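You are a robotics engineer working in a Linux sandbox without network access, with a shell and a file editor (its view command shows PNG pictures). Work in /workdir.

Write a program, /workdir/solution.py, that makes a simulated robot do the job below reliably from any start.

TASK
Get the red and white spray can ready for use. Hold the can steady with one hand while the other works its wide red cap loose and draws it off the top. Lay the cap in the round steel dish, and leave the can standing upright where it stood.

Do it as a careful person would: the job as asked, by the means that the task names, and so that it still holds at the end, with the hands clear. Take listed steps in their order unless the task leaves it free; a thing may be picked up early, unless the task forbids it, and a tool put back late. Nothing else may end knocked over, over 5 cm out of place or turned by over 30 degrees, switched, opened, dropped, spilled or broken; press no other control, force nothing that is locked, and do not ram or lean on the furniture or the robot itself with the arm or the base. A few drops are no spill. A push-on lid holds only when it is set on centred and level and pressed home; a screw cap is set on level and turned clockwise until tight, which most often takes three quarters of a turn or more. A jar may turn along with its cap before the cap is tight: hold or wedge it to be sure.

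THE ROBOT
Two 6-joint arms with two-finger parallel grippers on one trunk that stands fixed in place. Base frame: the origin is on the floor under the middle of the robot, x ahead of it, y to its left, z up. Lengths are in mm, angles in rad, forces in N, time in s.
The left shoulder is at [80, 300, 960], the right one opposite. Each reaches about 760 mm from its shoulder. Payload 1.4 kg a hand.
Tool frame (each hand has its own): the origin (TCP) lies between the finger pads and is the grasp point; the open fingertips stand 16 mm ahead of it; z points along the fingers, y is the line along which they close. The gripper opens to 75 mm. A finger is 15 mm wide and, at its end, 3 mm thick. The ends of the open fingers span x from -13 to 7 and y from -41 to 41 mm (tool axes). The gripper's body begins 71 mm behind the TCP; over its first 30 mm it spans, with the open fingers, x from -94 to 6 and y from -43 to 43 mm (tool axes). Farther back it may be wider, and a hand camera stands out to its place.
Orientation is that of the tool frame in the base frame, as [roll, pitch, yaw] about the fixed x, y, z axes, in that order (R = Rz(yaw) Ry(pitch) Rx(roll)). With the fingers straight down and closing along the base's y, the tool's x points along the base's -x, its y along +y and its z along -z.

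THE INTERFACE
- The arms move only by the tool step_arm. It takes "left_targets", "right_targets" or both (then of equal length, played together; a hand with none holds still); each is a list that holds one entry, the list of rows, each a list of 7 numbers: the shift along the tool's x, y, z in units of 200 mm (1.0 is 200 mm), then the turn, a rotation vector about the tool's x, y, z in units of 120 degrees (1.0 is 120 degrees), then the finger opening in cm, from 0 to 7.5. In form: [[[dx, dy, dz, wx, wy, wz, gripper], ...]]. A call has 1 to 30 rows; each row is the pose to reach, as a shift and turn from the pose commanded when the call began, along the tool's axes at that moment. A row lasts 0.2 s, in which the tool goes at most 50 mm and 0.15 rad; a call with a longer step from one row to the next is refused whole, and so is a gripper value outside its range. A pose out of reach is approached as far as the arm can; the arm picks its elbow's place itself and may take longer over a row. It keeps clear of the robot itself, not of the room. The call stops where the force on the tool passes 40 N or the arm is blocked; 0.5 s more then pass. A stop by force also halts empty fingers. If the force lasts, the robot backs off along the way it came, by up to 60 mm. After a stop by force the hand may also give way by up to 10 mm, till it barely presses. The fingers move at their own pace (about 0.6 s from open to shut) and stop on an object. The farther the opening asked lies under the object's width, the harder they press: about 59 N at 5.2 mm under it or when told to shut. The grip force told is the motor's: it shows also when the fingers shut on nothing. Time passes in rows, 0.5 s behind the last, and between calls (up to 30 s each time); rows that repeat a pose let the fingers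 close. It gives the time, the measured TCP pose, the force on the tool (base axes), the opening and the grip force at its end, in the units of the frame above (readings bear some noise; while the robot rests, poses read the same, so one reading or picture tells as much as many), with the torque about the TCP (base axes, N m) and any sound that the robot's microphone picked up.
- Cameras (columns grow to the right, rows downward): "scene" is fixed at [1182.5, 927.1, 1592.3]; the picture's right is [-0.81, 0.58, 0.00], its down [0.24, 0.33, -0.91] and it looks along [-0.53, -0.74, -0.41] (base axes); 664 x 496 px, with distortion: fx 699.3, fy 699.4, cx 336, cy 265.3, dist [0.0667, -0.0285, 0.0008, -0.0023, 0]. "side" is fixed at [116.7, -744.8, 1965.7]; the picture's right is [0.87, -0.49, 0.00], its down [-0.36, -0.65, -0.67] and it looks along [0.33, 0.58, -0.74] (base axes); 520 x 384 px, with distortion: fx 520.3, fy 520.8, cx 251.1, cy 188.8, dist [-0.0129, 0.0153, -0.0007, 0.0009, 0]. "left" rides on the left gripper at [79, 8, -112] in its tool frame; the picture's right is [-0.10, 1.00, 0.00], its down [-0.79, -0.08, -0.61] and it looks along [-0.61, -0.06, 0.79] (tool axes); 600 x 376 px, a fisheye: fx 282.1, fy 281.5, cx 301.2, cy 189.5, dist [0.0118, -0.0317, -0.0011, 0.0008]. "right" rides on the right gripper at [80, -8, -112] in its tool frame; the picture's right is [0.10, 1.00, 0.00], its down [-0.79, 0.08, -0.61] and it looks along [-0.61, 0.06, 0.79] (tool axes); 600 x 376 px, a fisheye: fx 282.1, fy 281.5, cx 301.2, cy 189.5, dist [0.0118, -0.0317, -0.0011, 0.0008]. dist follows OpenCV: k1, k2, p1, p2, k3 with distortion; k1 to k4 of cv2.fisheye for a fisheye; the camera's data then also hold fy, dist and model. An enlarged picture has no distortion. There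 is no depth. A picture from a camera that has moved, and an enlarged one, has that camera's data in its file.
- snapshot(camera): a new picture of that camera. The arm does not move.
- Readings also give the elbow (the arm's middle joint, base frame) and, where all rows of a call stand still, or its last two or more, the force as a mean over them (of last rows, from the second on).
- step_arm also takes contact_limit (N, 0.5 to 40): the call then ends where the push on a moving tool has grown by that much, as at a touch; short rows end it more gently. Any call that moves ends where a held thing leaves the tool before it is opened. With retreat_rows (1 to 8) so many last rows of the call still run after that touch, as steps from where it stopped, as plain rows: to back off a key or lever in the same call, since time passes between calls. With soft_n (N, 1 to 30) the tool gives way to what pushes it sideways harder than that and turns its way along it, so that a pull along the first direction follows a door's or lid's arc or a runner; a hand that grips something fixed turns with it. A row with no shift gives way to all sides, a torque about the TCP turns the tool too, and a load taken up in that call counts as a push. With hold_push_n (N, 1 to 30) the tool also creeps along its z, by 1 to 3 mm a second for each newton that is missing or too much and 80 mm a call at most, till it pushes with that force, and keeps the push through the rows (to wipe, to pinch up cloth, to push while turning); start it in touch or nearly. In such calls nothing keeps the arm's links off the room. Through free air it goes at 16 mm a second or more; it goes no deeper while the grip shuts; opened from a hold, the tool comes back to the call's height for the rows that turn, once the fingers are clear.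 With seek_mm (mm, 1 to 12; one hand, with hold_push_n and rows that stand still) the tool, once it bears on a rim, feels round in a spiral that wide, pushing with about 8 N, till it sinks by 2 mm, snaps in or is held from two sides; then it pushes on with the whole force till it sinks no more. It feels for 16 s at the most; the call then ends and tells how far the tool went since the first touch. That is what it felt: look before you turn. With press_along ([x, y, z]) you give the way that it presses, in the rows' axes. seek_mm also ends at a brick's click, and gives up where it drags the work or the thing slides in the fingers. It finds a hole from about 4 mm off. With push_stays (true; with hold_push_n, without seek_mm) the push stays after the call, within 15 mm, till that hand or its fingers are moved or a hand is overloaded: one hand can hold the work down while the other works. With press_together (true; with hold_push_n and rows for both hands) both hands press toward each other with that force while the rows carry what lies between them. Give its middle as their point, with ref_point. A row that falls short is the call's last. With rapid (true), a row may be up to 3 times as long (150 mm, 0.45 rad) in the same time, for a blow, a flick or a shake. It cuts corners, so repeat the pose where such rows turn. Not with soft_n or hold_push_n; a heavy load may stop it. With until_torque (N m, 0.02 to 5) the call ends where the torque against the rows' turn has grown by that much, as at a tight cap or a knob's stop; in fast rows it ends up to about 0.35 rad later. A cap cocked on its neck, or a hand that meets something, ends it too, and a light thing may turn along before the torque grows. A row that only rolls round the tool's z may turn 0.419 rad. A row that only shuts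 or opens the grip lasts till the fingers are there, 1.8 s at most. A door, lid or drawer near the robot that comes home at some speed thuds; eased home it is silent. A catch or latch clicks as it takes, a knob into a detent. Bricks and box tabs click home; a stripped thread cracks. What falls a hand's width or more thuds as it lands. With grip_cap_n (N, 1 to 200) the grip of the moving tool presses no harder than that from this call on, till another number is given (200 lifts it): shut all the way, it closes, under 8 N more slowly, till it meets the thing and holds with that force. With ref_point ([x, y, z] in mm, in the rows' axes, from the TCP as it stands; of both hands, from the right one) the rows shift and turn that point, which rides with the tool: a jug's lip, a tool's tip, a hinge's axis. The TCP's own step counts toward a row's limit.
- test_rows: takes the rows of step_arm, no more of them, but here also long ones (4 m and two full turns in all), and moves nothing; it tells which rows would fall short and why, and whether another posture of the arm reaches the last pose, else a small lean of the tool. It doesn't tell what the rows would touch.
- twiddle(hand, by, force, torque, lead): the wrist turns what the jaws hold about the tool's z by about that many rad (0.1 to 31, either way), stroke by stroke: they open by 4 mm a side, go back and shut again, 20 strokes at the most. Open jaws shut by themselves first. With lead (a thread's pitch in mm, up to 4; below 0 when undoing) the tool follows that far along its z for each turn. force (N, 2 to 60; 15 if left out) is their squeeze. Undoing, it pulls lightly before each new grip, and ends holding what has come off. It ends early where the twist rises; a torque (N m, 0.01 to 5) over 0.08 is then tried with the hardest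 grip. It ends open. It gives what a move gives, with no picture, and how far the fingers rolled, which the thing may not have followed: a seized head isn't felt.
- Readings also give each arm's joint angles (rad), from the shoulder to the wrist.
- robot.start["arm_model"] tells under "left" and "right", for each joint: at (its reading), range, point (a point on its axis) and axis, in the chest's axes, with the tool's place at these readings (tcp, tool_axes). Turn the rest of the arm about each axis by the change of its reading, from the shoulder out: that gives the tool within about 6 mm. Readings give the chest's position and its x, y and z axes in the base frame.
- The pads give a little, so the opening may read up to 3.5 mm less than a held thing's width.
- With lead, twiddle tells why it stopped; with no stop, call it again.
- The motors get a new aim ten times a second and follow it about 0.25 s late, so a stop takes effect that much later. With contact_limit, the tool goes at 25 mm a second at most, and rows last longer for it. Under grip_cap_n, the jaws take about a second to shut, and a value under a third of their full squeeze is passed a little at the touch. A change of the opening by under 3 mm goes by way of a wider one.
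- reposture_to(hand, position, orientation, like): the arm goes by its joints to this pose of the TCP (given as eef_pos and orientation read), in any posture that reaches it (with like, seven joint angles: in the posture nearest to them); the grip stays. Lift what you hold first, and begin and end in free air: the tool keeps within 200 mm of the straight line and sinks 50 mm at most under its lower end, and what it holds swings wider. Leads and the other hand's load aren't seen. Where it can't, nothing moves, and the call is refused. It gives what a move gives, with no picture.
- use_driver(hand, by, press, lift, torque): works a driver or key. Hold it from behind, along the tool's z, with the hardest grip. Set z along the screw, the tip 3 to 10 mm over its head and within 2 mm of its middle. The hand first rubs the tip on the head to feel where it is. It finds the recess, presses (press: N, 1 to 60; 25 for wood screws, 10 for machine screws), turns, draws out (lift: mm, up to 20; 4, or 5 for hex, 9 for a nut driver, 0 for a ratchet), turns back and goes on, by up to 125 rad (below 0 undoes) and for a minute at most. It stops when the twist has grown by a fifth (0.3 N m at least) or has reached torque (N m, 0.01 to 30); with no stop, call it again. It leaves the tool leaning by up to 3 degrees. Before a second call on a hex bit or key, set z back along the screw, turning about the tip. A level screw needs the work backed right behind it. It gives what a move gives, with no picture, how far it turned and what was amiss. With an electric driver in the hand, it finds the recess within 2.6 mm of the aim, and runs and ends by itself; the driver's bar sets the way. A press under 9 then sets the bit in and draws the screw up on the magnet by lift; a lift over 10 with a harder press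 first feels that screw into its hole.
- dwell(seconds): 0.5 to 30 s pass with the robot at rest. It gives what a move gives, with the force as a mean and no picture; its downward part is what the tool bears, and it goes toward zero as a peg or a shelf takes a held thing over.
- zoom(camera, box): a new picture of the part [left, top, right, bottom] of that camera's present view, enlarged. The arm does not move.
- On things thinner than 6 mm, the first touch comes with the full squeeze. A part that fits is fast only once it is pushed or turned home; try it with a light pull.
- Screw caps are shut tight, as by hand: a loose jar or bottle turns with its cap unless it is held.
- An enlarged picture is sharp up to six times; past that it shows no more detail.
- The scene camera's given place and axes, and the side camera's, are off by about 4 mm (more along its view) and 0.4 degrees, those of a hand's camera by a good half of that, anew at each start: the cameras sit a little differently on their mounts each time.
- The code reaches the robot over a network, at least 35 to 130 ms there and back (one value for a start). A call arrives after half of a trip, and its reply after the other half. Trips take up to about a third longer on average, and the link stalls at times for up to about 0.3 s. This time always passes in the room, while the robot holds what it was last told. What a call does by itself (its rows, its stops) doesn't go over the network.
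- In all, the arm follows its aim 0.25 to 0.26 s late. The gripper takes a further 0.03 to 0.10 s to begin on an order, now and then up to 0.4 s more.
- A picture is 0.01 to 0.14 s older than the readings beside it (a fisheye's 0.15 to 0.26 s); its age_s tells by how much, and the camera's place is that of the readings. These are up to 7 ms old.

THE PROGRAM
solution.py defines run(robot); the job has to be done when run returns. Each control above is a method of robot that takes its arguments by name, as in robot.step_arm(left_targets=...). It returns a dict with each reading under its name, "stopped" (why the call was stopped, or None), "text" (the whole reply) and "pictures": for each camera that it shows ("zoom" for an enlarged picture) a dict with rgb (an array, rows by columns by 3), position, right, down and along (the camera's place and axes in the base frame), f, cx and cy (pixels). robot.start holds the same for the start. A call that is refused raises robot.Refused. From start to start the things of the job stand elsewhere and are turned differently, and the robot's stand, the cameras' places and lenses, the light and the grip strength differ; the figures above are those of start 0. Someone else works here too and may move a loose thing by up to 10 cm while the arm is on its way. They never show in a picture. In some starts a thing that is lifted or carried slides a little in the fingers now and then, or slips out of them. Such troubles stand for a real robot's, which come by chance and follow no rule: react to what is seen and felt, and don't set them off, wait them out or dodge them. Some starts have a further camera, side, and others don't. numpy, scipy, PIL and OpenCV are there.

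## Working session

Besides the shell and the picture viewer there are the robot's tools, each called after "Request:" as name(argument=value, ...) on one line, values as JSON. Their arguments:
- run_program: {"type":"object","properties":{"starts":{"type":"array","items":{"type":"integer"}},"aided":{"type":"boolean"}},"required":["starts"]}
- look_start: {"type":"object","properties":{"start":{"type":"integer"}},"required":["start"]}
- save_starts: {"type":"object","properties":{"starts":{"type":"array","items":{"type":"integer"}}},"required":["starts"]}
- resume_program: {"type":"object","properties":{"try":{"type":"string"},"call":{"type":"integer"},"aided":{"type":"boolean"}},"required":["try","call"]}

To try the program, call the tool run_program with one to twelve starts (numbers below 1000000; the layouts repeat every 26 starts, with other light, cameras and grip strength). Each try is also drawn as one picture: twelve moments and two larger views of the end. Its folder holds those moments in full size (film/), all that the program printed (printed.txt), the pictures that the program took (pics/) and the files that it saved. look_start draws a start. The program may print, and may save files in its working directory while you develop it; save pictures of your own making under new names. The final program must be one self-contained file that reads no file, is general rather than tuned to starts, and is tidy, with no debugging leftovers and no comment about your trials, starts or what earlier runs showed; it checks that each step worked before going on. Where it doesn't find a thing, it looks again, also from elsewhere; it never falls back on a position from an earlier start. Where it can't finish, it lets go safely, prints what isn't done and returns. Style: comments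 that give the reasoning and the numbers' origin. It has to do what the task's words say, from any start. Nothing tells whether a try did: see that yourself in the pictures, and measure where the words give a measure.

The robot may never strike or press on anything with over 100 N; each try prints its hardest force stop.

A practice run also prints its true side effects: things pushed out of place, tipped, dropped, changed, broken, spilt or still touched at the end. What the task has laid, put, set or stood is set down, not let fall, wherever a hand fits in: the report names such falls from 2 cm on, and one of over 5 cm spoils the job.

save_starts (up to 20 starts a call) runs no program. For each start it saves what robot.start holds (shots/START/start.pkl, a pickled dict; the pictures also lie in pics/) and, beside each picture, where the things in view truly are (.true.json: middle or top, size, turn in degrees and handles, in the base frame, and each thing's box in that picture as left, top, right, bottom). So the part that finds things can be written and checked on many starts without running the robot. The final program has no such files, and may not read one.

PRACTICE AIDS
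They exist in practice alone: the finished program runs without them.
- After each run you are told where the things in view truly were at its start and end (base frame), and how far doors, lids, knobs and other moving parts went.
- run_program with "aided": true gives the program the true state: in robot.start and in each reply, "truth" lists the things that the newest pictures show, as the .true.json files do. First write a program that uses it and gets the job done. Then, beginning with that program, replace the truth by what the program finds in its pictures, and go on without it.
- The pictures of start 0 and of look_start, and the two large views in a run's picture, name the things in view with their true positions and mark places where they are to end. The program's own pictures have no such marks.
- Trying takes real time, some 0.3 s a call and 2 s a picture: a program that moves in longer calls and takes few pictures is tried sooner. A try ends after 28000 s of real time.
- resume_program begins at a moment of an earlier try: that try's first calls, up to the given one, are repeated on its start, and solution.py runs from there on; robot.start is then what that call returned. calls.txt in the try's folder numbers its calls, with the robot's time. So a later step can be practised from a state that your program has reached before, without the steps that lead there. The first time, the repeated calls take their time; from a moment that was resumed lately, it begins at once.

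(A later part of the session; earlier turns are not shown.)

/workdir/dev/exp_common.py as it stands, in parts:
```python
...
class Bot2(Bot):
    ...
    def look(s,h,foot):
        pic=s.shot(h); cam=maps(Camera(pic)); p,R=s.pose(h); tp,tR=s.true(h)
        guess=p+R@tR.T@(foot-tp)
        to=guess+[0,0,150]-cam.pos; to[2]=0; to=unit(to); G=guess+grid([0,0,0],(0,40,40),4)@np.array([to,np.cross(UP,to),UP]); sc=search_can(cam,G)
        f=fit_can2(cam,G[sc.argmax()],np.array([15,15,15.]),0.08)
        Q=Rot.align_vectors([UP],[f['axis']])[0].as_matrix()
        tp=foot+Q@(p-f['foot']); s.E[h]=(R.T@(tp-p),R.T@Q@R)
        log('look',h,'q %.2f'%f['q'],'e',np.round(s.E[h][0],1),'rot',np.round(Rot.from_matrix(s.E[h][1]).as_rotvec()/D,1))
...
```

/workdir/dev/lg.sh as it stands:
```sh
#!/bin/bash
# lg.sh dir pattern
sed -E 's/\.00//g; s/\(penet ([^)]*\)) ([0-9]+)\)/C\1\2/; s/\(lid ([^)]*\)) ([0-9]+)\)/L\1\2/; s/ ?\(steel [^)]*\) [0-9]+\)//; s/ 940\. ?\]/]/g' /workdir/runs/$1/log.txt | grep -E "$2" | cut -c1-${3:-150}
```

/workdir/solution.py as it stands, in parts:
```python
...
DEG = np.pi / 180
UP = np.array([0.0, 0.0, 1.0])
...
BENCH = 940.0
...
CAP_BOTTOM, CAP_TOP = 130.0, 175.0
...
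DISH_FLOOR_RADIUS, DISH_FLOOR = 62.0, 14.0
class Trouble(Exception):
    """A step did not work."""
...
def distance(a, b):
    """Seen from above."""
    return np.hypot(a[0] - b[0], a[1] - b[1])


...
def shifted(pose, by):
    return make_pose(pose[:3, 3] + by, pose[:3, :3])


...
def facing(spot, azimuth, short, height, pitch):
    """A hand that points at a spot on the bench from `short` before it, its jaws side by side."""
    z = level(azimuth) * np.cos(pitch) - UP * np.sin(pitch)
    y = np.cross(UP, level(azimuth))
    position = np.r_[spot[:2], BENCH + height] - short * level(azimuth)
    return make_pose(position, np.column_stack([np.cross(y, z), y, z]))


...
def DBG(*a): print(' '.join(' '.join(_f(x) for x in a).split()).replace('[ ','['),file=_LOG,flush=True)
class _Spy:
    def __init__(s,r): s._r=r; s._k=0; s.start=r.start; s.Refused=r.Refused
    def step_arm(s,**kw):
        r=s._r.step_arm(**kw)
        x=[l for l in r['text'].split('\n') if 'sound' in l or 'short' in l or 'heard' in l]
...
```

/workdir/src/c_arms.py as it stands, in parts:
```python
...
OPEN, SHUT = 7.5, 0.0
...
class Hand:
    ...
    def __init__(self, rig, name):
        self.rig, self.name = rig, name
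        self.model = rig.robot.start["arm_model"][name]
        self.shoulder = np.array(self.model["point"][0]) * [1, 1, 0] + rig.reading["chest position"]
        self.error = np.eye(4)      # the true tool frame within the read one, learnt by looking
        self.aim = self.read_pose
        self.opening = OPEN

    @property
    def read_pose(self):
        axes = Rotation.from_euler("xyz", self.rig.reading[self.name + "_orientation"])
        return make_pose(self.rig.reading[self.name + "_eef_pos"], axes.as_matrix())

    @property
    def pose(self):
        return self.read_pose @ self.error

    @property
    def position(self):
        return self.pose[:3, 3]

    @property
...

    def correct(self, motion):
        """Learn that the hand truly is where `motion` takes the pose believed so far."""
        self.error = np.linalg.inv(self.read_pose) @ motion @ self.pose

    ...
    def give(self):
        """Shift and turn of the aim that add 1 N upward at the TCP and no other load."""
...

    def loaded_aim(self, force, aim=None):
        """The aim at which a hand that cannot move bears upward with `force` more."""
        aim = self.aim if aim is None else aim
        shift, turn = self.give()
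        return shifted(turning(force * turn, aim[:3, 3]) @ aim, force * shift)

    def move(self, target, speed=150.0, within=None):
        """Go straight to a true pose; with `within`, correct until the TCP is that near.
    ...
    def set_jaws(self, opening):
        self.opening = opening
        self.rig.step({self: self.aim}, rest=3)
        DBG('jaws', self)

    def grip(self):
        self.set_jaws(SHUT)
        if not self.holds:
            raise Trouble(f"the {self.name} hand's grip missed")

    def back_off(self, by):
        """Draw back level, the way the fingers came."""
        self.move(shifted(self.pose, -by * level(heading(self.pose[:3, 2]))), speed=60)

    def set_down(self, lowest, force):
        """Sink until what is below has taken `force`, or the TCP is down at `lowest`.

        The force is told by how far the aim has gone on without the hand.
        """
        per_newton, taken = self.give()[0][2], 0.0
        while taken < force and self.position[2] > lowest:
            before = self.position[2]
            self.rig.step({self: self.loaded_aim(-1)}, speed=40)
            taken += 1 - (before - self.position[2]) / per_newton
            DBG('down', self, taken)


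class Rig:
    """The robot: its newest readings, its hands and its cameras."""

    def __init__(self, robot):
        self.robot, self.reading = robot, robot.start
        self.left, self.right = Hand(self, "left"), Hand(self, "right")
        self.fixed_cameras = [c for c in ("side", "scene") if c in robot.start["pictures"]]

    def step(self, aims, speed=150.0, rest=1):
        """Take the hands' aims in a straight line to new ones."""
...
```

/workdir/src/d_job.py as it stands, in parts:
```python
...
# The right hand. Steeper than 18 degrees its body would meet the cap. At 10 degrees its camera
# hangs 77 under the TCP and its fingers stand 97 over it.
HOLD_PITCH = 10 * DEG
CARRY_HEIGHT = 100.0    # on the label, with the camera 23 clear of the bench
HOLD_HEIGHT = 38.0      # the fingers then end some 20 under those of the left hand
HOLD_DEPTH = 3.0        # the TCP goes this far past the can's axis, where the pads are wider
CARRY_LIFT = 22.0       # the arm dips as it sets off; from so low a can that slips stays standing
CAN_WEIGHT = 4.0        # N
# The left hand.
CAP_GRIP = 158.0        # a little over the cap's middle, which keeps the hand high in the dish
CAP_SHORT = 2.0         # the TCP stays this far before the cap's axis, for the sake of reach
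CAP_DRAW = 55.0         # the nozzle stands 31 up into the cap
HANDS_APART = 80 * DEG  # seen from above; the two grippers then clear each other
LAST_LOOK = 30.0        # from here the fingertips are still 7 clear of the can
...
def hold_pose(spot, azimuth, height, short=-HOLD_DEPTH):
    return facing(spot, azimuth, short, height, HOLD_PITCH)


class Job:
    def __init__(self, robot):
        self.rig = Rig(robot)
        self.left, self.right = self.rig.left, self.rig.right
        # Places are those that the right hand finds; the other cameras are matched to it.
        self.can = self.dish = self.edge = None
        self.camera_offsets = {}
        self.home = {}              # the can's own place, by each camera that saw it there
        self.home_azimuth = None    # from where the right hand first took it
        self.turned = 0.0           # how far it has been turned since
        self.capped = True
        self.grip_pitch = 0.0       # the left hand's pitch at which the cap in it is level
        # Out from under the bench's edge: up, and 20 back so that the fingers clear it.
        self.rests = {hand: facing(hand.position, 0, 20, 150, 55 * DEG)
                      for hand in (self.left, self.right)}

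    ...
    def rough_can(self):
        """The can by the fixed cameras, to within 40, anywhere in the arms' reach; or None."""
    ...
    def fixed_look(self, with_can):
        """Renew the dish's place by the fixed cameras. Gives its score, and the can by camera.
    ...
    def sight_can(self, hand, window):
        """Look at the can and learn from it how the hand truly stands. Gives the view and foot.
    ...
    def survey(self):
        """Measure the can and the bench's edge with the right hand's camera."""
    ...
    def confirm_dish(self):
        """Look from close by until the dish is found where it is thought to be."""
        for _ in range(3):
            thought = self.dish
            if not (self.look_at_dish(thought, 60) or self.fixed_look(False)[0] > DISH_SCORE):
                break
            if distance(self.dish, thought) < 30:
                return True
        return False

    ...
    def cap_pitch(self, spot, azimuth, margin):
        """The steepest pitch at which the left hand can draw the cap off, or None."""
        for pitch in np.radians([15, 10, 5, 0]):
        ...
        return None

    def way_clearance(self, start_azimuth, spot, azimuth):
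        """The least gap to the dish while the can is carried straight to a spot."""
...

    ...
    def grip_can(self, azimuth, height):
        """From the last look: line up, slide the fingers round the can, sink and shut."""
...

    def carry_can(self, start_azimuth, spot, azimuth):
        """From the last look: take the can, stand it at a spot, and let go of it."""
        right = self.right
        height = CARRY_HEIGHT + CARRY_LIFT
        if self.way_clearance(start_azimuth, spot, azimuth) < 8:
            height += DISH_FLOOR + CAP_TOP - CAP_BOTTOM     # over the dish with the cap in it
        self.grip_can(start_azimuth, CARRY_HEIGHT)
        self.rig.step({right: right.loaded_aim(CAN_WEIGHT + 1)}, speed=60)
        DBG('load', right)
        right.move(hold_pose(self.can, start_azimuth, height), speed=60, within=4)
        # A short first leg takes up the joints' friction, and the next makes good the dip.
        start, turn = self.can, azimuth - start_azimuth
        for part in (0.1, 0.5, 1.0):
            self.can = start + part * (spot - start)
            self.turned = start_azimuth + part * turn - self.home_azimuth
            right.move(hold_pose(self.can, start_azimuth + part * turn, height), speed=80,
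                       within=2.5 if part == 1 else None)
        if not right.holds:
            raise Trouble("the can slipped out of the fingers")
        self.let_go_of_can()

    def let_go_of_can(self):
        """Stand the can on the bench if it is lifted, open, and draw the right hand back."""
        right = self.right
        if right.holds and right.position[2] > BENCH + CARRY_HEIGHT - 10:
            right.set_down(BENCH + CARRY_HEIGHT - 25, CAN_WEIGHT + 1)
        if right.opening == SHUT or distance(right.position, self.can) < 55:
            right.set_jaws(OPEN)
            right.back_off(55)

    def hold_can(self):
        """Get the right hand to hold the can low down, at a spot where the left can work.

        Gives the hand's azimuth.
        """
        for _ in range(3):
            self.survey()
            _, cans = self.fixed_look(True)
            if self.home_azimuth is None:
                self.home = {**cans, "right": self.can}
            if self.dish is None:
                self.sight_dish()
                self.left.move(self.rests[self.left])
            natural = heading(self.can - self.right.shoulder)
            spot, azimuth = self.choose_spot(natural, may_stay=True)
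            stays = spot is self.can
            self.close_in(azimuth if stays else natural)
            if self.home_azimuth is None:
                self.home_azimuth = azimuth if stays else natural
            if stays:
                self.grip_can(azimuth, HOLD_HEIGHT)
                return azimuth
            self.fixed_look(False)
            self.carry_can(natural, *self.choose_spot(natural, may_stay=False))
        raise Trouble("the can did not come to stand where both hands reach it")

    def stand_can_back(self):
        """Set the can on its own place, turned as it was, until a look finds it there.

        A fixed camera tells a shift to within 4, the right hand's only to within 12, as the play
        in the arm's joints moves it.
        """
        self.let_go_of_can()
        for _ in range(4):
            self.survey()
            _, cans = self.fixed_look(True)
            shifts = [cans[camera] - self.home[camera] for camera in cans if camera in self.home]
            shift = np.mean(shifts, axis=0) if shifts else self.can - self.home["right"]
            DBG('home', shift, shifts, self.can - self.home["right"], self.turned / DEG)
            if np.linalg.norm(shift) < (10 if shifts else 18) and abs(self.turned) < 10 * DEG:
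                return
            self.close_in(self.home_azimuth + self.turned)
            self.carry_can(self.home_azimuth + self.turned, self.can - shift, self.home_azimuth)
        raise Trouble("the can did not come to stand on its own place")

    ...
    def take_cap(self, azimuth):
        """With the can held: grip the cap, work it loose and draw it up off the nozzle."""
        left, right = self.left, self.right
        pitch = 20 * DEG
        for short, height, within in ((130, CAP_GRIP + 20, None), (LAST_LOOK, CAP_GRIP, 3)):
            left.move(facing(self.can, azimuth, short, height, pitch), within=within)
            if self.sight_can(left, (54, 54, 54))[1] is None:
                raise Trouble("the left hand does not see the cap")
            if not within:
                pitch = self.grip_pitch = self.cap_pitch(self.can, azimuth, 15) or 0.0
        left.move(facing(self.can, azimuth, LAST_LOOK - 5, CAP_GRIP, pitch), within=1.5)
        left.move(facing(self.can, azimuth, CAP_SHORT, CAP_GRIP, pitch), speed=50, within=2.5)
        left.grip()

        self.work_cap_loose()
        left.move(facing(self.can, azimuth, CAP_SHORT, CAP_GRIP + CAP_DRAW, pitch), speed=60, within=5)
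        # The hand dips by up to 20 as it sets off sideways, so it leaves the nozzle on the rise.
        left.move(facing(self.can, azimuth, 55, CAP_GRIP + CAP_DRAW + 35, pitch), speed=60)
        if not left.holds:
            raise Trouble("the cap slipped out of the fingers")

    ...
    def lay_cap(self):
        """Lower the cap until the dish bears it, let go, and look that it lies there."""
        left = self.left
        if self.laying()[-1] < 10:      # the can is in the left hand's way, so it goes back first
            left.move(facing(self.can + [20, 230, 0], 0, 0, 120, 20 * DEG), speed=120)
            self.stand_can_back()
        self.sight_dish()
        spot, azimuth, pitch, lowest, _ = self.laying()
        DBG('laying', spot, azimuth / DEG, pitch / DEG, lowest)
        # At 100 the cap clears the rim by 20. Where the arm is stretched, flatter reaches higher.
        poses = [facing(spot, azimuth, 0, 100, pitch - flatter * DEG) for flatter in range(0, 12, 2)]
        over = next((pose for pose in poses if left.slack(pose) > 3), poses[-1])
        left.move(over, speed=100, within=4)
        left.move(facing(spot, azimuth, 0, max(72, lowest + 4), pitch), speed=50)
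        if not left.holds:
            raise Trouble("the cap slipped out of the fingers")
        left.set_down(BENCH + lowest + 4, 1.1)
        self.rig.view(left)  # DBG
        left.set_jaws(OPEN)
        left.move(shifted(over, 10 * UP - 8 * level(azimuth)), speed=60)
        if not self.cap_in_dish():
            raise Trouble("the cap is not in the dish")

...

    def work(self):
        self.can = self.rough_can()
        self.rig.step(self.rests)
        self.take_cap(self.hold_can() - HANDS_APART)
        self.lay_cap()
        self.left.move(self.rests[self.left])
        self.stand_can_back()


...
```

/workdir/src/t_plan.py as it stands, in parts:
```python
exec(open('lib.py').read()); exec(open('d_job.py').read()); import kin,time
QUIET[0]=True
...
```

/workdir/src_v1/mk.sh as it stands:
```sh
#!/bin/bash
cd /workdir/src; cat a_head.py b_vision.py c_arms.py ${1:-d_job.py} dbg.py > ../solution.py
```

```bash
cd /workdir; cp -r src src_v2; cd src; python3 - <<'EOF'
import re
p='c_arms.py'; s=open(p).read()
s=s.replace('''        self.opening = OPEN

    @property
    def read_pose''','''        self.opening = OPEN
        self.idle_sag = 0.0         # how far it hung under its aim when it last gripped

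    @property
    def read_pose''')
s=s.replace('''    def correct(self, motion):''','''    @property
    def load(self):
        """What it has come to bear since it gripped, in N. The sag tells this best."""
        return (self.aim[2, 3] - self.read_pose[2, 3] - self.idle_sag) / self.give()[0][2]

    def correct(self, motion):''')
s=s.replace('''        self.set_jaws(SHUT)
        if not self.holds:''','''        self.set_jaws(SHUT)
        self.idle_sag = self.aim[2, 3] - self.read_pose[2, 3]
        if not self.holds:''')
a=s.index('    def set_down('); b=s.index('class Rig:')
s=s[:a]+'''    def set_down(self, lowest, load):
        """Sink, a newton at a time, until the hand bears only `load` or its TCP is at `lowest`."""
        for _ in range(30):
            if self.load < load or self.position[2] < lowest:
                break
            self.rig.step({self: self.loaded_aim(-1)}, speed=40)
            DBG('down', self, self.load)


'''+s[b:]
s=s.replace('''    def loaded_aim(self, force, aim=None):''','''    def loaded_aim(self, force, aim=None):''')
open(p,'w').write(s)

p='d_job.py'; s=open(p).read()
s=s.replace('''# hangs 77 under the TCP and its fingers stand 97 over it.''','''# hangs 77 under the TCP and its fingers stand 105 over it.''')
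s=s.replace('''HOLD_HEIGHT = 38.0      # the fingers then end some 20 under those of the left hand''','''HOLD_HEIGHT = 33.0      # the fingers then end some 15 under those of the left hand''')
s=s.replace('''CAP_GRIP = 158.0        # a little over the cap's middle, which keeps the hand high in the dish
''','''CAP_GRIP = 159.0        # a little over the cap's middle, which keeps the hand high in the dish
CAP_OVER = 190.0        # from here down on the cap; a level way in would graze the right hand
''')
s=s.replace('''        self.grip_pitch = 0.0       # the left hand's pitch at which the cap in it is level
''','')
a=s.index('    def carry_can('); b=s.index('    def hold_can(')
s=s[:a]+'''    def carry_can(self, start_azimuth, spot, azimuth):
        """From the last look: take the can, stand it at a spot, and let go of it.

        If it slips, the hand springs up and may shut on its top. Legs of 25 at most are too
        short to pull it over that way, and it is let go where it stands.
        """
        right = self.right
        height = CARRY_HEIGHT + CARRY_LIFT
        if self.way_clearance(start_azimuth, spot, azimuth) < 8:
            height += DISH_FLOOR + CAP_TOP - CAP_BOTTOM     # over the dish with the cap in it
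        self.grip_can(start_azimuth, CARRY_HEIGHT)
        self.rig.step({right: right.loaded_aim(CAN_WEIGHT + 1)}, speed=60)
        DBG('load', right, right.load)
        start, turn = self.can, azimuth - start_azimuth
        legs = int(max(distance(start, spot) / 25, abs(turn) / (8 * DEG))) + 1
        # Each leg makes good what the last one missed, so the two ends are given twice.
        for part in (0, *np.linspace(0, 1, legs + 1), 1):
            self.can = start + part * (spot - start)
            self.turned = start_azimuth + part * turn - self.home_azimuth
            right.move(hold_pose(self.can, start_azimuth + part * turn, height), speed=60)
            DBG('leg', right.load)
            if not right.holds or right.load < 0.6 * CAN_WEIGHT:
                print("The can slipped in the fingers.")
                break
        self.let_go_of_can()

    def let_go_of_can(self):
        """Stand the can on the bench if it is lifted, open, and draw the right hand back."""
        right = self.right
        if right.holds:
            right.set_down(BENCH + CARRY_HEIGHT - 25, 0.4)
        if right.opening == SHUT or distance(right.position, self.can) < 55:
            right.set_jaws(OPEN)
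            right.back_off(55)

'''+s[b:]
s=s.replace('''        for _ in range(3):
            self.survey()
            _, cans = self.fixed_look(True)
            if self.home_azimuth is None:''','''        for _ in range(4):
            self.survey()
            _, cans = self.fixed_look(True)
            if self.home_azimuth is None:''')
a=s.index('        pitch = 20 * DEG\n        for short, height, within'); b=s.index('        left.grip()\n')
s=s[:a]+'''        pitch = 20 * DEG
        for short, within in ((130, None), (LAST_LOOK, 3)):
            left.move(facing(self.can, azimuth, short, CAP_OVER, pitch), within=within)
            if self.sight_can(left, (54, 54, 54))[1] is None:
                raise Trouble("the left hand does not see the cap")
            if not within:
                pitch = self.cap_pitch(self.can, azimuth, 15) or 0.0
        left.move(facing(self.can, azimuth, CAP_SHORT, CAP_OVER, pitch), speed=50, within=1.5)
        left.move(facing(self.can, azimuth, CAP_SHORT, CAP_GRIP, pitch), speed=50, within=2.5)
'''+s[b:]
s=s.replace("left.set_down(BENCH + lowest + 4, 1.1)","left.set_down(BENCH + lowest + 4, left.load - 1.1)")
a=s.index('    def work(self):')
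s=s[:a]+'''    # ---- the whole ----

    def cap_to_dish(self):
        if self.capped:
            self.take_cap(self.hold_can() - HANDS_APART)
        elif not self.left.holds:
            raise Trouble("the cap is lost")
        self.lay_cap()
        self.left.move(self.rests[self.left])

    def free_hands(self):
        """After a mishap: let go of the can and draw both hands back. A loose cap stays held."""
        left = self.left
        if left.opening == SHUT and (self.capped or not left.holds):
            left.set_jaws(OPEN)
        if distance(left.position, self.rests[left][:3, 3]) > 50:
            left.move(shifted(left.pose, 40 * UP), speed=60)
            left.back_off(80)
            left.move(self.rests[left])
        if self.can is not None:
            self.let_go_of_can()

    def attempt(self, step):
        """Try a step up to four times, each time from free hands and a new look."""
        for _ in range(4):
            try:
                step()
                return True
            except Trouble as trouble:
                print(f"Trouble: {trouble}.")
                DBG('TROUBLE', trouble)
            try:
                self.free_hands()
            except Trouble as trouble:
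                print(f"Trouble while letting go: {trouble}.")
                DBG('TROUBLE2', trouble)
        return False

    def work(self):
        self.can = self.rough_can()
        self.rig.step(self.rests)
        if not self.attempt(self.cap_to_dish):
            print("Not done: the cap is not in the dish.")
        if self.home_azimuth is not None and not self.attempt(self.stand_can_back):
            print("Not done: the can is not seen upright on its place.")


def run(robot):
    Job(robot).work()
'''
open(p,'w').write(s)
EOF
./mk.sh; python3 -c "import ast;ast.parse(open('/workdir/solution.py').read())"; python3 t_plan.py | tail -28
```

```text
0 [ 635. -134.] -> [634.  10.] e+54 az 40 p 10 gap 97  lay 2 az -8 p 28 [675. 209.] g 109
1 [684. -67.] -> [592. -51.] e+62 az 30 p 10 gap 130  lay 2 az -11 p 28 [645. 185.] g 148
2 [520. -81.] -> [520. -81.] e+40 az 30 p 15 gap 106 STAY lay 2 az -19 p 28 [618. 107.] g 116
3 [ 676. -162.] -> [584. -66.] e+54 az 30 p 10 gap 28  lay 2 az -23 p 28 [613.  65.] g 41
4 [ 591. -250.] -> [592. -50.] e+62 az 30 p 10 gap 100  lay 2 az -14 p 28 [625. 156.] g 115
5 [ 565. -143.] -> [ 542. -127.] e+62 az 30 p 10 gap 179  lay 2 az -15 p 28 [627. 146.] g 192
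6 [ 524. -246.] -> [ 542. -126.] e+62 az 30 p 10 gap 55  lay 2 az -28 p 28 [570.  34.] g 70
7 [522. -40.] -> [522. -40.] e+42 az 30 p 15 gap 133 STAY lay 2 az -11 p 28 [567. 197.] g 148
8 [ 607. -279.] -> [592. -55.] e+62 az 30 p 10 gap 39  lay 2 az -21 p 28 [662.  73.] g 51
9 [ 620. -186.] -> [626.  -2.] e+46 az 40 p 10 gap 43  lay 2 az -15 p 28 [687. 134.] g 54
10 [663. -79.] -> [592. -55.] e+62 az 30 p 10 gap 72  lay 2 az -17 p 28 [635. 119.] g 86
11 [ 658. -119.] -> [592. -55.] e+62 az 30 p 10 gap 103  lay 2 az -14 p 28 [617. 156.] g 119
12 [ 550. -197.] -> [ 526. -149.] e+46 az 30 p 10 gap 31  lay 2 az -32 p 28 [562. -16.] g 45
13 [588. -67.] -> [588. -67.] e+58 az 30 p 10 gap 123 STAY lay 2 az -13 p 28 [613. 168.] g 143
14 [ 597. -222.] -> [ 526. -174.] e+46 az 30 p 5 gap 30  lay 2 az -34 p 28 [595. -56.] g 43
15 [568. -92.] -> [568. -92.] e+88 az 10 p 5 gap 174 STAY lay 2 az -11 p 28 [612. 197.] g 199
16 [624. -28.] -> [592. -28.] e+62 az 30 p 15 gap 38  lay 2 az -17 p 28 [631. 122.] g 62
17 [536. -84.] -> [536. -84.] e+56 az 30 p 15 gap 82 STAY lay 2 az -21 p 28 [620.  85.] g 94
18 [601. -96.] -> [601. -96.] e+71 az 30 p 5 gap 131 STAY lay 2 az -15 p 28 [631. 147.] g 152
19 [621. -98.] -> [621. -98.] e+41 az 30 p 0 gap 130 STAY lay 2 az -15 p 28 [688. 132.] g 146
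20 [ 649. -210.] -> [626. -82.] e+46 az 40 p 5 gap 21  lay 26 az -38 p 10 [744. -34.] g 17
21 [603. -39.] -> [603. -39.] e+73 az 30 p 10 gap 65 STAY lay 2 az -17 p 28 [695. 106.] g 72
22 [ 613. -160.] -> [592. -56.] e+62 az 30 p 10 gap 161  lay 2 az -9 p 28 [618. 214.] g 178
23 [720. -77.] -> [592. -53.] e+62 az 30 p 10 gap 38  lay 2 az -20 p 28 [611.  95.] g 56
24 [ 637. -246.] -> [592. -54.] e+62 az 30 p 10 gap 102  lay 2 az -15 p 28 [633. 151.] g 116
25 [627. -90.] -> [627. -90.] e+47 az 40 p 0 gap 115 STAY lay 2 az -15 p 28 [688. 126.] g 131
```

Request:
run_program(starts=[8,20,40,19,24,25], aided=true)

```text
start 8: the program ran to its end; ended at 275 s after 214 calls; force stops 0; side effects: none; picture: runs/018_start8/film.png
truly, at the start (base frame, mm): penetrating oil can middle [607.0, -279.0, 1021.0], turned -166.0 degrees; parts dish top [662.0, 73.0, 954.0], turned -81.0 degrees; lid middle [607.0, -279.0, 1093.0], turned -166.0 degrees; steel parts dish middle [662.0, 73.0, 961.0], turned -81.0 degrees; orange flat screwdriver middle [830.0, -252.0, 953.0], turned -86.0 degrees
truly, at the end (base frame, mm): penetrating oil can middle [602.0, -277.0, 1021.0], turned -170.0 degrees; parts dish top [662.0, 73.0, 954.0], turned -81.0 degrees; lid middle [650.0, 80.0, 977.0], turned -121.0 degrees; steel parts dish middle [662.0, 73.0, 961.0], turned -81.0 degrees
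truly, parts that move: hex cover bolt turns from 0 (shut) to 180 (open) degrees: 0 at the start, 0 to 0 on the way, 0 at the end; shaft handwheel turns from 0 (shut) to 360 (open) degrees: -0 at the start, -0 to -0 on the way, -0 at the end; socket cap screw turns from 0 (shut) to 360 (open) degrees: 0 at the start, 0 to 0 on the way, 0 at the end; gearbox cover slides from -1 (shut) to 1 (open) mm: 0 at the start, 0 to 0 on the way, 0 at the end; slotted cover screw turns from 0 (shut) to 360 (open) degrees: 0 at the start, 0 to 0 on the way, 0 at the end; filler pipe turns from 0 (shut) to 180 (open) degrees: 0 at the start, 0 to 0 on the way, 0 at the end
The can slipped in the fingers.
The can slipped in the fingers.
The can slipped in the fingers.
Trouble: the can did not come to stand on its own place.

start 20: the program ran to its end; ended at 140 s after 112 calls; force stops 0; side effects: none; picture: runs/018_start20/film.png
truly, at the start (base frame, mm): penetrating oil can middle [649.0, -210.0, 1021.0], turned -148.0 degrees; parts dish top [744.0, -34.0, 954.0], turned -85.0 degrees; lid middle [649.0, -210.0, 1093.0], turned -148.0 degrees; steel parts dish middle [744.0, -34.0, 961.0], turned -85.0 degrees
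truly, at the end (base frame, mm): penetrating oil can middle [649.0, -210.0, 1021.0], turned -158.0 degrees; parts dish top [744.0, -34.0, 954.0], turned -85.0 degrees; lid middle [722.0, -8.0, 990.0], turned -105.0 degrees; steel parts dish middle [744.0, -34.0, 961.0], turned -85.0 degrees
truly, parts that move: hex cover bolt turns from 0 (shut) to 180 (open) degrees: 0 at the start, 0 to 0 on the way, 0 at the end; shaft handwheel turns from 0 (shut) to 360 (open) degrees: -0 at the start, -0 to -0 on the way, -0 at the end; gearbox cover slides from -1 (shut) to 1 (open) mm: 0 at the start, 0 to 0 on the way, 0 at the end; slotted cover screw turns from 0 (shut) to 360 (open) degrees: 0 at the start, 0 to 0 on the way, 0 at the end; socket cap screw turns from 0 (shut) to 360 (open) degrees: 0 at the start, 0 to 0 on the way, 0 at the end
The can slipped in the fingers.

start 40: the program ran to its end; ended at 154 s after 122 calls; force stops 0; side effects: none; picture: runs/018_start40/film.png
truly, at the start (base frame, mm): penetrating oil can middle [597.0, -222.0, 1021.0], turned -125.0 degrees; parts dish top [595.0, -56.0, 954.0], turned 64.0 degrees; lid middle [597.0, -222.0, 1093.0], turned -125.0 degrees; steel parts dish middle [595.0, -56.0, 961.0], turned 64.0 degrees
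truly, at the end (base frame, mm): penetrating oil can middle [592.0, -217.0, 1021.0], turned -136.0 degrees; parts dish top [595.0, -56.0, 954.0], turned 64.0 degrees; lid middle [586.0, -46.0, 977.0], turned -99.0 degrees; steel parts dish middle [595.0, -56.0, 961.0], turned 64.0 degrees; orange flat screwdriver middle [780.0, -252.0, 953.0], turned -86.0 degrees
truly, parts that move: shaft handwheel turns from 0 (shut) to 360 (open) degrees: -0 at the start, -0 to -0 on the way, -0 at the end; hex cover bolt turns from 0 (shut) to 180 (open) degrees: 0 at the start, 0 to 0 on the way, 0 at the end; gearbox cover slides from -1 (shut) to 1 (open) mm: 0 at the start, 0 to 0 on the way, 0 at the end; slotted cover screw turns from 0 (shut) to 360 (open) degrees: 0 at the start, 0 to 0 on the way, 0 at the end; socket cap screw turns from 0 (shut) to 360 (open) degrees: 0 at the start, 0 to 0 on the way, 0 at the end; filler pipe turns from 0 (shut) to 180 (open) degrees: 0 at the start, 0 to 0 on the way, 0 at the end

start 19: the program ran to its end; ended at 69 s after 55 calls; force stops 0; side effects: none; picture: runs/018_start19/film.png
truly, at the start (base frame, mm): penetrating oil can middle [621.0, -98.0, 1021.0], turned 70.0 degrees; parts dish top [688.0, 132.0, 954.0], turned -34.0 degrees; steel parts dish middle [688.0, 132.0, 961.0], turned -34.0 degrees; lid middle [621.0, -98.0, 1093.0], turned 70.0 degrees
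truly, at the end (base frame, mm): penetrating oil can middle [618.0, -97.0, 1021.0], turned 68.0 degrees; parts dish top [688.0, 132.0, 954.0], turned -34.0 degrees; lid middle [664.0, 135.0, 977.0], turned 97.0 degrees; steel parts dish middle [688.0, 132.0, 961.0], turned -34.0 degrees
truly, parts that move: shaft handwheel turns from 0 (shut) to 360 (open) degrees: -0 at the start, -0 to -0 on the way, -0 at the end; hex cover bolt turns from 0 (shut) to 180 (open) degrees: 0 at the start, 0 to 0 on the way, 0 at the end

start 24: the program ran to its end; ended at 167 s after 130 calls; force stops 0; side effects: none; picture: runs/018_start24/film.png
truly, at the start (base frame, mm): penetrating oil can middle [637.0, -246.0, 1021.0], turned -29.0 degrees; parts dish top [633.0, 151.0, 954.0], turned 41.0 degrees; steel parts dish middle [633.0, 151.0, 961.0], turned 41.0 degrees; lid middle [637.0, -246.0, 1093.0], turned -29.0 degrees; orange flat screwdriver middle [830.0, -252.0, 953.0], turned -86.0 degrees
truly, at the end (base frame, mm): penetrating oil can middle [633.0, -250.0, 1021.0], turned -29.0 degrees; parts dish top [633.0, 151.0, 954.0], turned 41.0 degrees; lid middle [619.0, 148.0, 977.0], turned 39.0 degrees; steel parts dish middle [633.0, 151.0, 961.0], turned 41.0 degrees; orange flat screwdriver middle [830.0, -252.0, 953.0], turned -86.0 degrees
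truly, parts that move: hex cover bolt turns from 0 (shut) to 180 (open) degrees: 0 at the start, 0 to 0 on the way, 0 at the end; shaft handwheel turns from 0 (shut) to 360 (open) degrees: -0 at the start, -0 to -0 on the way, -0 at the end; gearbox cover slides from -1 (shut) to 1 (open) mm: 0 at the start, 0 to 0 on the way, 0 at the end; slotted cover screw turns from 0 (shut) to 360 (open) degrees: 0 at the start, 0 to 0 on the way, 0 at the end; socket cap screw turns from 0 (shut) to 360 (open) degrees: 0 at the start, 0 to 0 on the way, 0 at the end; filler pipe turns from 0 (shut) to 180 (open) degrees: 0 at the start, 0 to 0 on the way, 0 at the end

start 25: the program ran to its end; ended at 175 s after 141 calls; force stops 0; side effects: none; picture: runs/018_start25/film.png
truly, at the start (base frame, mm): penetrating oil can middle [627.0, -90.0, 1021.0], turned -137.0 degrees; parts dish top [688.0, 126.0, 954.0], turned 110.0 degrees; steel parts dish middle [688.0, 126.0, 961.0], turned 110.0 degrees; lid middle [627.0, -90.0, 1093.0], turned -137.0 degrees
truly, at the end (base frame, mm): penetrating oil can middle [624.0, -88.0, 1021.0], turned -147.0 degrees; parts dish top [688.0, 126.0, 954.0], turned 110.0 degrees; lid middle [666.0, 128.0, 977.0], turned -85.0 degrees; steel parts dish middle [688.0, 126.0, 961.0], turned 110.0 degrees
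truly, parts that move: shaft handwheel turns from 0 (shut) to 360 (open) degrees: -0 at the start, -0 to -0 on the way, -0 at the end; hex cover bolt turns from 0 (shut) to 180 (open) degrees: 0 at the start, 0 to 0 on the way, 0 at the end
The can slipped in the fingers.
```

```bash
cd /workdir; python3 dev/sum.py 018; for s in 8 20 25 24 40; do echo "== $s"; grep -E '^(leg|load|home|jaws.* r )' runs/018_start$s/log.txt | awk '{if($1=="leg") printf "%s ", $2; else if($1=="load") printf "\nload %s | ", $NF; else if ($1=="home") printf "\n%s\n", substr($0,1,30)}'; done
```

```text
start8 | tilt0 q0.62 pull 2.40 | carries 6 | home 224,11,13,14,19,5 | Ldish 0.57 | in 1.00 | TROUBLE the can did not come to stand on its own place
start19 | tilt1 q0.78 pull 4.80 | carries 0 | home 7 | Ldish 0.57 | in 1.00
start20 | tilt1 q0.75 pull 2.40 | carries 2 | home 132,1 | Ldish 0.65 | in 0.99
start24 | tilt1 q0.75 pull 2.40 | carries 2 | home 182,5 | Ldish 0.60 | in 1.00
start25 | tilt1 q0.77 pull 1.20 | carries 3 | home 68,4 | Ldish 0.56 | in 1.00
start40 | tilt1 q0.76 pull 2.40 | carries 2 | home 103,7 | Ldish 0.60 | in 1.00
== 8

load 4.77 | 6.71 6.61 6.49 6.05 5.22 4.67 4.50 4.62 4.53 4.56 4.41 4.33 
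home [-18.47 223.58 0. ] ([-18

load 4.74 | 6.40 6.59 5.48 5.63 5.55 5.70 5.34 5.29 5.45 5.52 5.52 5.53 
home [-11.15 1.56 0. ] ([-10.7

load 4.77 | 6.59 1.54 
home [-11.93 5.81 0. ] ([-11.6

load 4.77 | 3.03 1.46 
home [-11.87 8.28 0. ] ([-11.4

load 4.79 | 3.49 2.34 
home [-16.05 9.44 0. ] ([-15.5

load 4.71 | 6.57 6.22 4.41 4.14 
home [-4.92 1.27 0. ] ([-4.53 
== 20

load 4.72 | 6.25 6.48 6.46 6.10 4.85 4.61 4.36 4.13 4.05 
home [-23.69 129.87 0. ] ([-22

load 4.79 | 5.26 5.47 5.65 5.82 5.75 5.76 5.75 2.38 
home [0.11 1.45 -0. ] ([0.93 0
== 25

load 4.77 | 2.69 0.75 
load 4.82 | 5.97 6.33 4.99 4.53 4.03 4.07 4.06 
home [1.79 67.93 0. ] ([3.5 68

load 4.64 | 4.95 5.18 5.68 5.83 5.81 5.93 
home [-3.59 1.4 -0. ] ([-2.44 
== 24

load 4.71 | 6.34 6.62 5.53 5.71 5.79 5.82 5.70 4.70 4.44 4.66 4.76 
home [-51.85 174.51 0. ] ([-51

load 4.74 | 6.12 6.05 4.97 5.47 5.63 5.60 5.63 5.52 4.63 4.27 3.98 
home [-3.58 -3.35 -0. ] ([-3.3
== 40

load 4.82 | 6.63 6.70 5.90 5.83 5.61 5.51 5.55 
home [-92.53 46.37 0. ] ([-90.

load 4.34 | 5.10 5.39 4.34 4.26 4.22 3.93 3.57 3.63 
home [-4.58 4.9 -0. ] ([-4.74 
```

View /workdir/runs/018_start20/film.png

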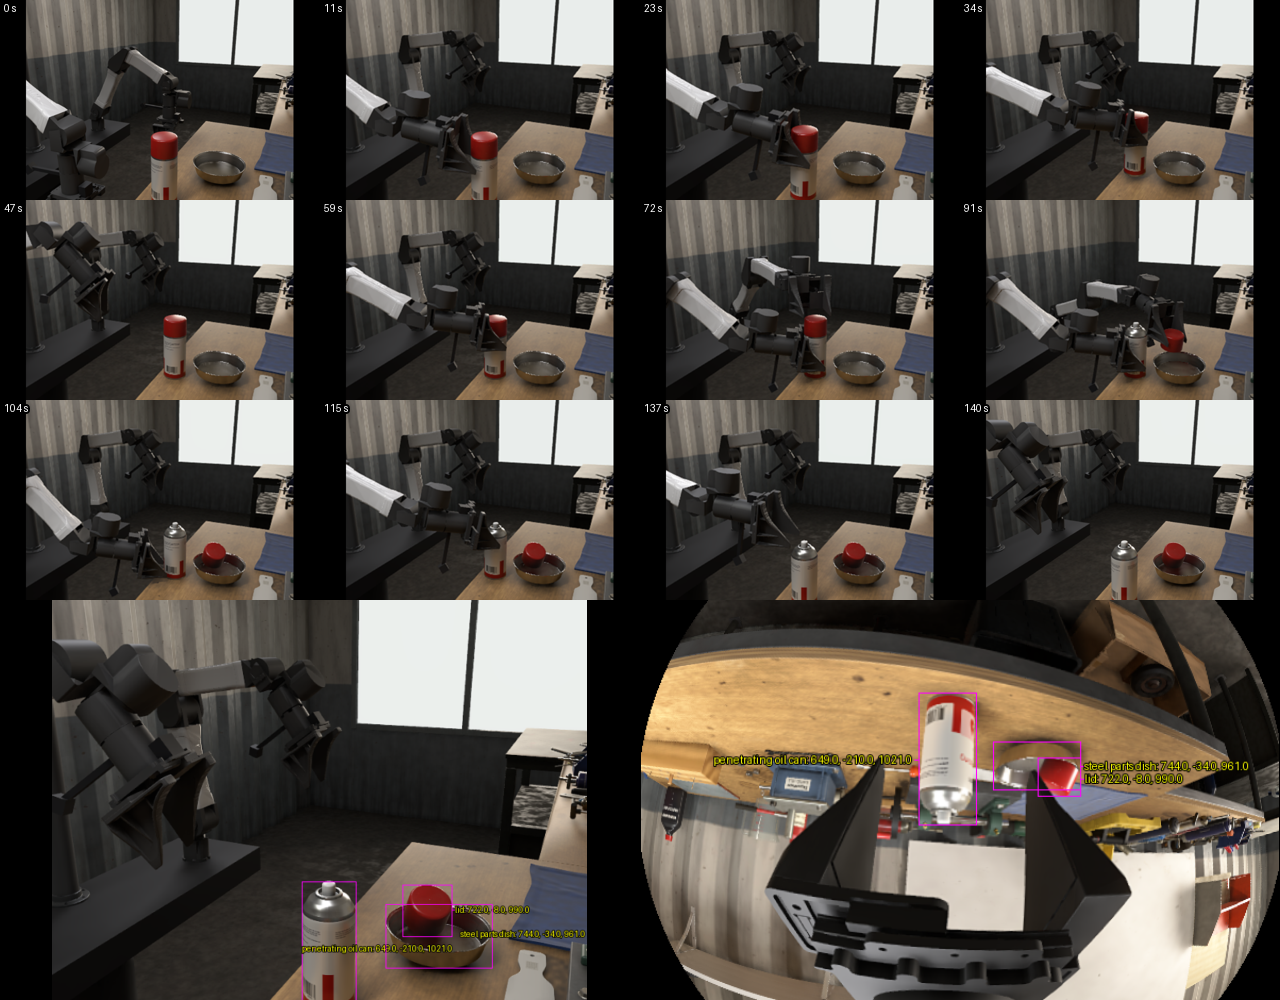

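```bash
cd /workdir; dev/lg.sh 018_start8 'move|jaws|load|leg|down|!!|TROUBLE|home|sight|snap.*right' 230 | awk '/^home/{c++} c>=2' | head -80
```

```text
home [-11.15 1.56 0. ] ([-10.78 2.02 -0. ] [-11.53 1.11 0. ]) [-9.94 -1.88 -0. ] -0
move t169 r [500.1 -284.1 1050.4] [2.6 27.1 -0. ] w75.0 F[0 1 3] lead[0 1 -5] -> [499.6 -282.9 1045. ] [2.4 27. -0. ]
snap 27 right (C(596 -277 1021)0 L(650 80 977)0)
sight t169 r [500.1 -284.1 1050. ] [2.4 26.3 -0.4] w75.0 F[0 1 3] lead[0 1 -5] [595.18 -276.39] [-4.97 0.13 -6.36] [-1.57 0.12 -0.97]
move t171 r [565.7 -278.4 1041.7] [2.3 10. -0.1] w75.0 F[0 0 3] lead[-1 2 -7] -> [565.2 -277.7 1040. ] [2.4 10. 0. ]
snap 28 right (C(596 -277 1021)0 L(650 80 977)0)
sight t171 r [565.7 -278.4 1041.6] [2.3 8.7 -0.2] w75.0 F[0 0 3] lead[-1 2 -7] [594.34 -273.34] [-4.86 0.13 -6.34] [-1.55 -1.15 -1.11]
move t176 r [569. -274.5 1038.6] [2.3 10.2 -0. ] w75.0 F[2 0 1] lead[0 1 -4] -> [569.4 -274.4 1040. ] [2.4 10. 0. ]
move t179 r [597.6 -273.3 1040.9] [2.7 9.6 0.1] w75.0 F[-5 1 0] lead[2 0 -2] -> [597.3 -273.2 1040. ] [2.4 10. 0. ]
jaws t180 r [598. -273.3 1041.2] [2.2 9.9 0.2] w64.9 F[-2 0 1] lead[2 0 -3]
load t182 r [598.4 -273.1 1042.8] [2.2 10.2 0.2] w64.9 F[-1 0 -5] lead[7 0 33] 4.77
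move t183 r [598.6 -273.4 1048.7] [2.5 11.6 0.1] w64.9 F[1 0 -5] lead[6 0 46] -> [597.3 -273.2 1062. ] [2.4 10. 0. ]
leg 6.59
move t185 r [602.5 -272.4 1098.3] [2.7 4.4 0. ] w13.9 F[1 -1 0] lead[0 -1 9] -> [597.3 -273.2 1062. ] [2.4 10. 0. ]
leg 1.54
jaws t187 r [602.7 -272.6 1100.5] [2.6 4. -0. ] w74.9 F[2 0 -1] lead[0 0 7]
move t189 r [549.8 -275.4 1105.2] [2.7 3.4 -0. ] w74.9 F[5 0 2] lead[-2 0 2] -> [547.8 -275.1 1100.5] [2.6 4. -0. ]
move t191 r [371.3 -285.3 1121.7] [2.7 51.3 -0.4] w74.9 F[-2 -2 -4] lead[1 1 1] -> [374.6 -284.3 1120. ] [2.9 52. 0. ]
snap 29 right (C(595 -273 1021)0 L(650 80 977)0)
sight t191 r [371.3 -285.3 1122.4] [3.7 53.2 0.9] w74.9 F[-2 -2 -4] lead[1 1 1] [589.43 -272.45] [-5.27 0.12 -6.87] [-2.15 0.75 -0.66]
home [-11.93 5.81 0. ] ([-11.62 6.08 -0. ] [-12.25 5.54 0. ]) [-10.05 4.73 -0. ] -0
move t195 r [499. -276.3 1050.7] [2.4 27.1 0.4] w74.9 F[0 -1 2] lead[2 1 -5] -> [499.5 -276.3 1045. ] [2.4 27. -0. ]
snap 32 right (C(595 -273 1021)0 L(650 80 977)0)
sight t195 r [499. -276.3 1050.5] [2.1 26.9 -0.3] w74.9 F[0 -1 2] lead[2 1 -5] [593.08 -270.34] [-5.09 0.12 -6.78] [-1.86 0.45 -1.23]
move t198 r [564.4 -271.5 1040.3] [2.2 9.6 0.1] w74.9 F[-1 -2 2] lead[0 1 -5] -> [563.1 -271.6 1040. ] [2.4 10. 0. ]
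snap 33 right (C(595 -273 1021)0 L(650 80 977)0)
sight t198 r [564.4 -271.5 1040.1] [2.2 8.3 0.2] w74.9 F[-1 -2 2] lead[0 1 -5] [592.95 -269.5] [-4.91 0.12 -6.75] [-1.89 -0.79 -1.14]
move t200 r [568.4 -270.4 1039.6] [2.5 10. -0. ] w74.9 F[-3 -1 -1] lead[2 0 0] -> [568. -270.6 1040. ] [2.4 10. 0. ]
move t201 r [595.3 -269.6 1042.2] [2.5 9.8 -0. ] w74.9 F[-4 -1 -1] lead[2 1 -2] -> [595.9 -269.4 1040. ] [2.4 10. 0. ]
jaws t203 r [595.8 -269.7 1042. ] [2.2 10.1 -0.1] w64.9 F[-3 0 0] lead[2 1 -2]
load t205 r [596. -269.7 1043.7] [2.2 10.6 -0.1] w64.9 F[-3 -1 -5] lead[7 1 33] 4.77
move t206 r [599.7 -268.8 1074. ] [2.4 8. 0. ] w64.1 F[0 0 0] lead[3 0 21] -> [595.9 -269.4 1062. ] [2.4 10. 0. ]
leg 3.03
move t208 r [599.3 -269.1 1073.7] [2.5 7.9 0. ] w64.1 F[6 0 1] lead[-1 0 9] -> [595.9 -269.4 1062. ] [2.4 10. 0. ]
leg 1.46
down t209 r [599.6 -268.6 1073.3] [2.5 7.9 0. ] w64.1 F[3 0 2] lead[-2 0 2] 0.51
down t210 r [599.5 -269. 1073. ] [2.5 7.7 0. ] w64.1 F[1 0 2] lead[-2 0 -5] -0.45
jaws t211 r [598.8 -269. 1071.5] [2.4 7.9 0. ] w75.0 F[2 0 2] lead[-1 0 -4]
move t213 r [544.6 -272.1 1066.2] [2.5 8.8 -0. ] w75.0 F[4 0 0] lead[-2 1 2] -> [543.8 -271.3 1071.5] [2.4 7.9 0. ]
move t215 r [371.5 -281.9 1121. ] [3. 51.6 -0.4] w75.0 F[-4 0 -6] lead[0 1 1] -> [373.3 -282.1 1120. ] [3.3 52. 0. ]
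snap 34 right (C(595 -270 1021)0 L(650 80 977)0)
sight t215 r [371.5 -281.9 1122.9] [3.5 53.6 0.3] w75.0 F[-4 0 -6] lead[0 1 1] [586.08 -268.86] [-6.04 0.09 -8.22] [-2.22 1.21 -0.91]
home [-11.87 8.28 0. ] ([-11.48 8.64 -0. ] [-12.26 7.92 0. ]) [-13.4 8.31 -0. ] -0
move t220 r [495.5 -272.5 1048.5] [2.8 27. 0.4] w75.0 F[0 -1 2] lead[0 0 -3] -> [496.2 -272.7 1045. ] [2.4 27. -0. ]
snap 37 right (C(595 -270 1021)0 L(650 80 977)0)
sight t220 r [495.5 -272.5 1046.4] [2.6 25.9 -0.1] w75.0 F[0 -1 2] lead[0 0 -3] [593.09 -267.36] [-4.16 0.08 -7.31] [-2.04 0.09 -1.28]
move t221 r [563.4 -268.3 1042.9] [2.5 9.6 0.2] w75.0 F[-1 -1 2] lead[0 0 -6] -> [563.1 -268.6 1040. ] [2.4 10. 0. ]
snap 38 right (C(595 -270 1021)0 L(650 80 977)0)
sight t221 r [563.4 -268.3 1043.4] [2.5 9. 0.4] w75.0 F[-1 -1 2] lead[0 0 -6] [592.66 -267.63] [-4.65 0.09 -7.39] [-2.08 -0.51 -1.09]
move t224 r [568.5 -268.2 1040.9] [2.5 9.9 0.1] w75.0 F[-2 0 0] lead[2 0 0] -> [567.7 -268.7 1040. ] [2.4 10. 0. ]
move t225 r [595.6 -267.7 1042.8] [2.4 9.3 0.1] w75.0 F[-4 0 2] lead[2 0 -3] -> [595.7 -267.5 1040. ] [2.4 10. 0. ]
jaws t227 r [595.8 -267.8 1043.1] [2.3 9.6 -0.1] w64.7 F[-4 0 0] lead[2 0 -3]
load t228 r [596.1 -267.7 1044.6] [2.3 10.1 -0.2] w64.7 F[-2 0 -4] lead[6 0 32] 4.79
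move t230 r [599.1 -268.4 1070.8] [2.2 8.4 -0.1] w63.6 F[1 -1 0] lead[3 1 23] -> [595.7 -267.5 1062. ] [2.4 10. 0. ]
leg 3.49
move t231 r [598.7 -266.9 1070.5] [2.2 8.4 -0.1] w63.4 F[-2 0 0] lead[0 0 14] -> [595.7 -267.5 1062. ] [2.4 10. 0. ]
leg 2.34
down t232 r [598.6 -266.7 1070.4] [2.3 8.3 -0.1] w63.4 F[4 0 0] lead[-1 0 7] 1.35
down t233 r [598.6 -267. 1070.1] [2.4 8.4 -0.1] w63.4 F[4 0 2] lead[-2 1 0] 0.39
jaws t235 r [598.2 -266.6 1069.1] [2.3 8.6 -0.1] w75.0 F[2 0 1] lead[-1 0 1]
move t236 r [544.3 -269.8 1066.8] [2.3 8.8 -0.2] w75.0 F[4 -1 0] lead[-2 1 3] -> [543.3 -268.8 1069.1] [2.3 8.6 -0.1]
TROUBLE the can did not come to stand on its own place
jaws t238 r [544.3 -269.7 1066.7] [2.3 8.8 -0.2] w75.0 F[3 0 1] lead[-2 1 3]
move t240 r [489.8 -273. 1070.5] [2.4 8.3 -0.1] w75.0 F[1 0 1] lead[-3 2 -1] -> [489.3 -271.9 1066.7] [2.3 8.8 -0.2]
move t242 r [368.9 -279.5 1118.4] [3.4 52.1 -0.2] w75.0 F[-2 0 -4] lead[1 1 1] -> [373.1 -281. 1120. ] [3.5 52. -0. ]
snap 39 right (C(591 -269 1021)0 L(650 80 977)0)
sight t242 r [368.9 -279.5 1118.9] [3.8 53.8 0.2] w75.0 F[-2 0 -4] lead[1 1 1] [583.02 -268.55] [-4.96 0.08 -7.79] [-2.27 1.2 -0.96]
home [-16.05 9.44 0. ] ([-15.59 9.85 0. ] [-16.51 9.03 0. ]) [-16.47 8.62 -0. ] -0
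move t246 r [494. -270.7 1051.1] [2.8 26.6 0.4] w75.0 F[4 0 2] lead[0 -1 -5] -> [493.1 -272.4 1045. ] [2.4 27. -0. ]
snap 42 right (C(591 -269 1021)0 L(650 80 977)0)
sight t246 r [494. -270.7 1050.6] [2.5 25.7 -0.2] w75.0 F[4 0 2] lead[0 -1 -5] [588.04 -267.14] [-4.52 0.08 -7.58] [-2.07 0.29 -1.38]
move t248 r [557.7 -268.5 1038.9] [2.2 10.5 0.1] w75.0 F[0 1 2] lead[1 -1 -4] -> [558.1 -268.4 1040. ] [2.4 10. 0. ]
snap 43 right (C(591 -269 1021)0 L(650 80 977)0)
sight t248 r [557.7 -268.5 1039.2] [2.2 9.6 0.3] w75.0 F[0 1 2] lead[1 -1 -4] [587.8 -267.45] [-4.85 0.08 -7.64] [-2.12 -0.66 -1.18]
move t250 r [562.7 -268.6 1038.7] [2.6 9.8 -0. ] w75.0 F[-3 1 -2] lead[2 -1 0] -> [562.8 -268.5 1040. ] [2.4 10. 0. ]
move t252 r [590.7 -267.3 1042.2] [2.3 10. -0. ] w75.0 F[-5 1 -1] lead[2 -1 -2] -> [590.8 -267.3 1040. ] [2.4 10. 0. ]
jaws t253 r [591.2 -267.7 1042.4] [2.1 10.1 -0. ] w64.9 F[-4 0 0] lead[2 -1 -2]
load t255 r [591.6 -268.1 1044.6] [2.2 10.6 -0. ] w64.9 F[-2 0 -7] lead[7 0 32] 4.71
move t256 r [591.4 -267.8 1048.7] [2.2 11.7 -0.1] w64.9 F[0 0 -6] lead[6 0 46] -> [590.8 -267.3 1062. ] [2.4 10. 0. ]
leg 6.57
```

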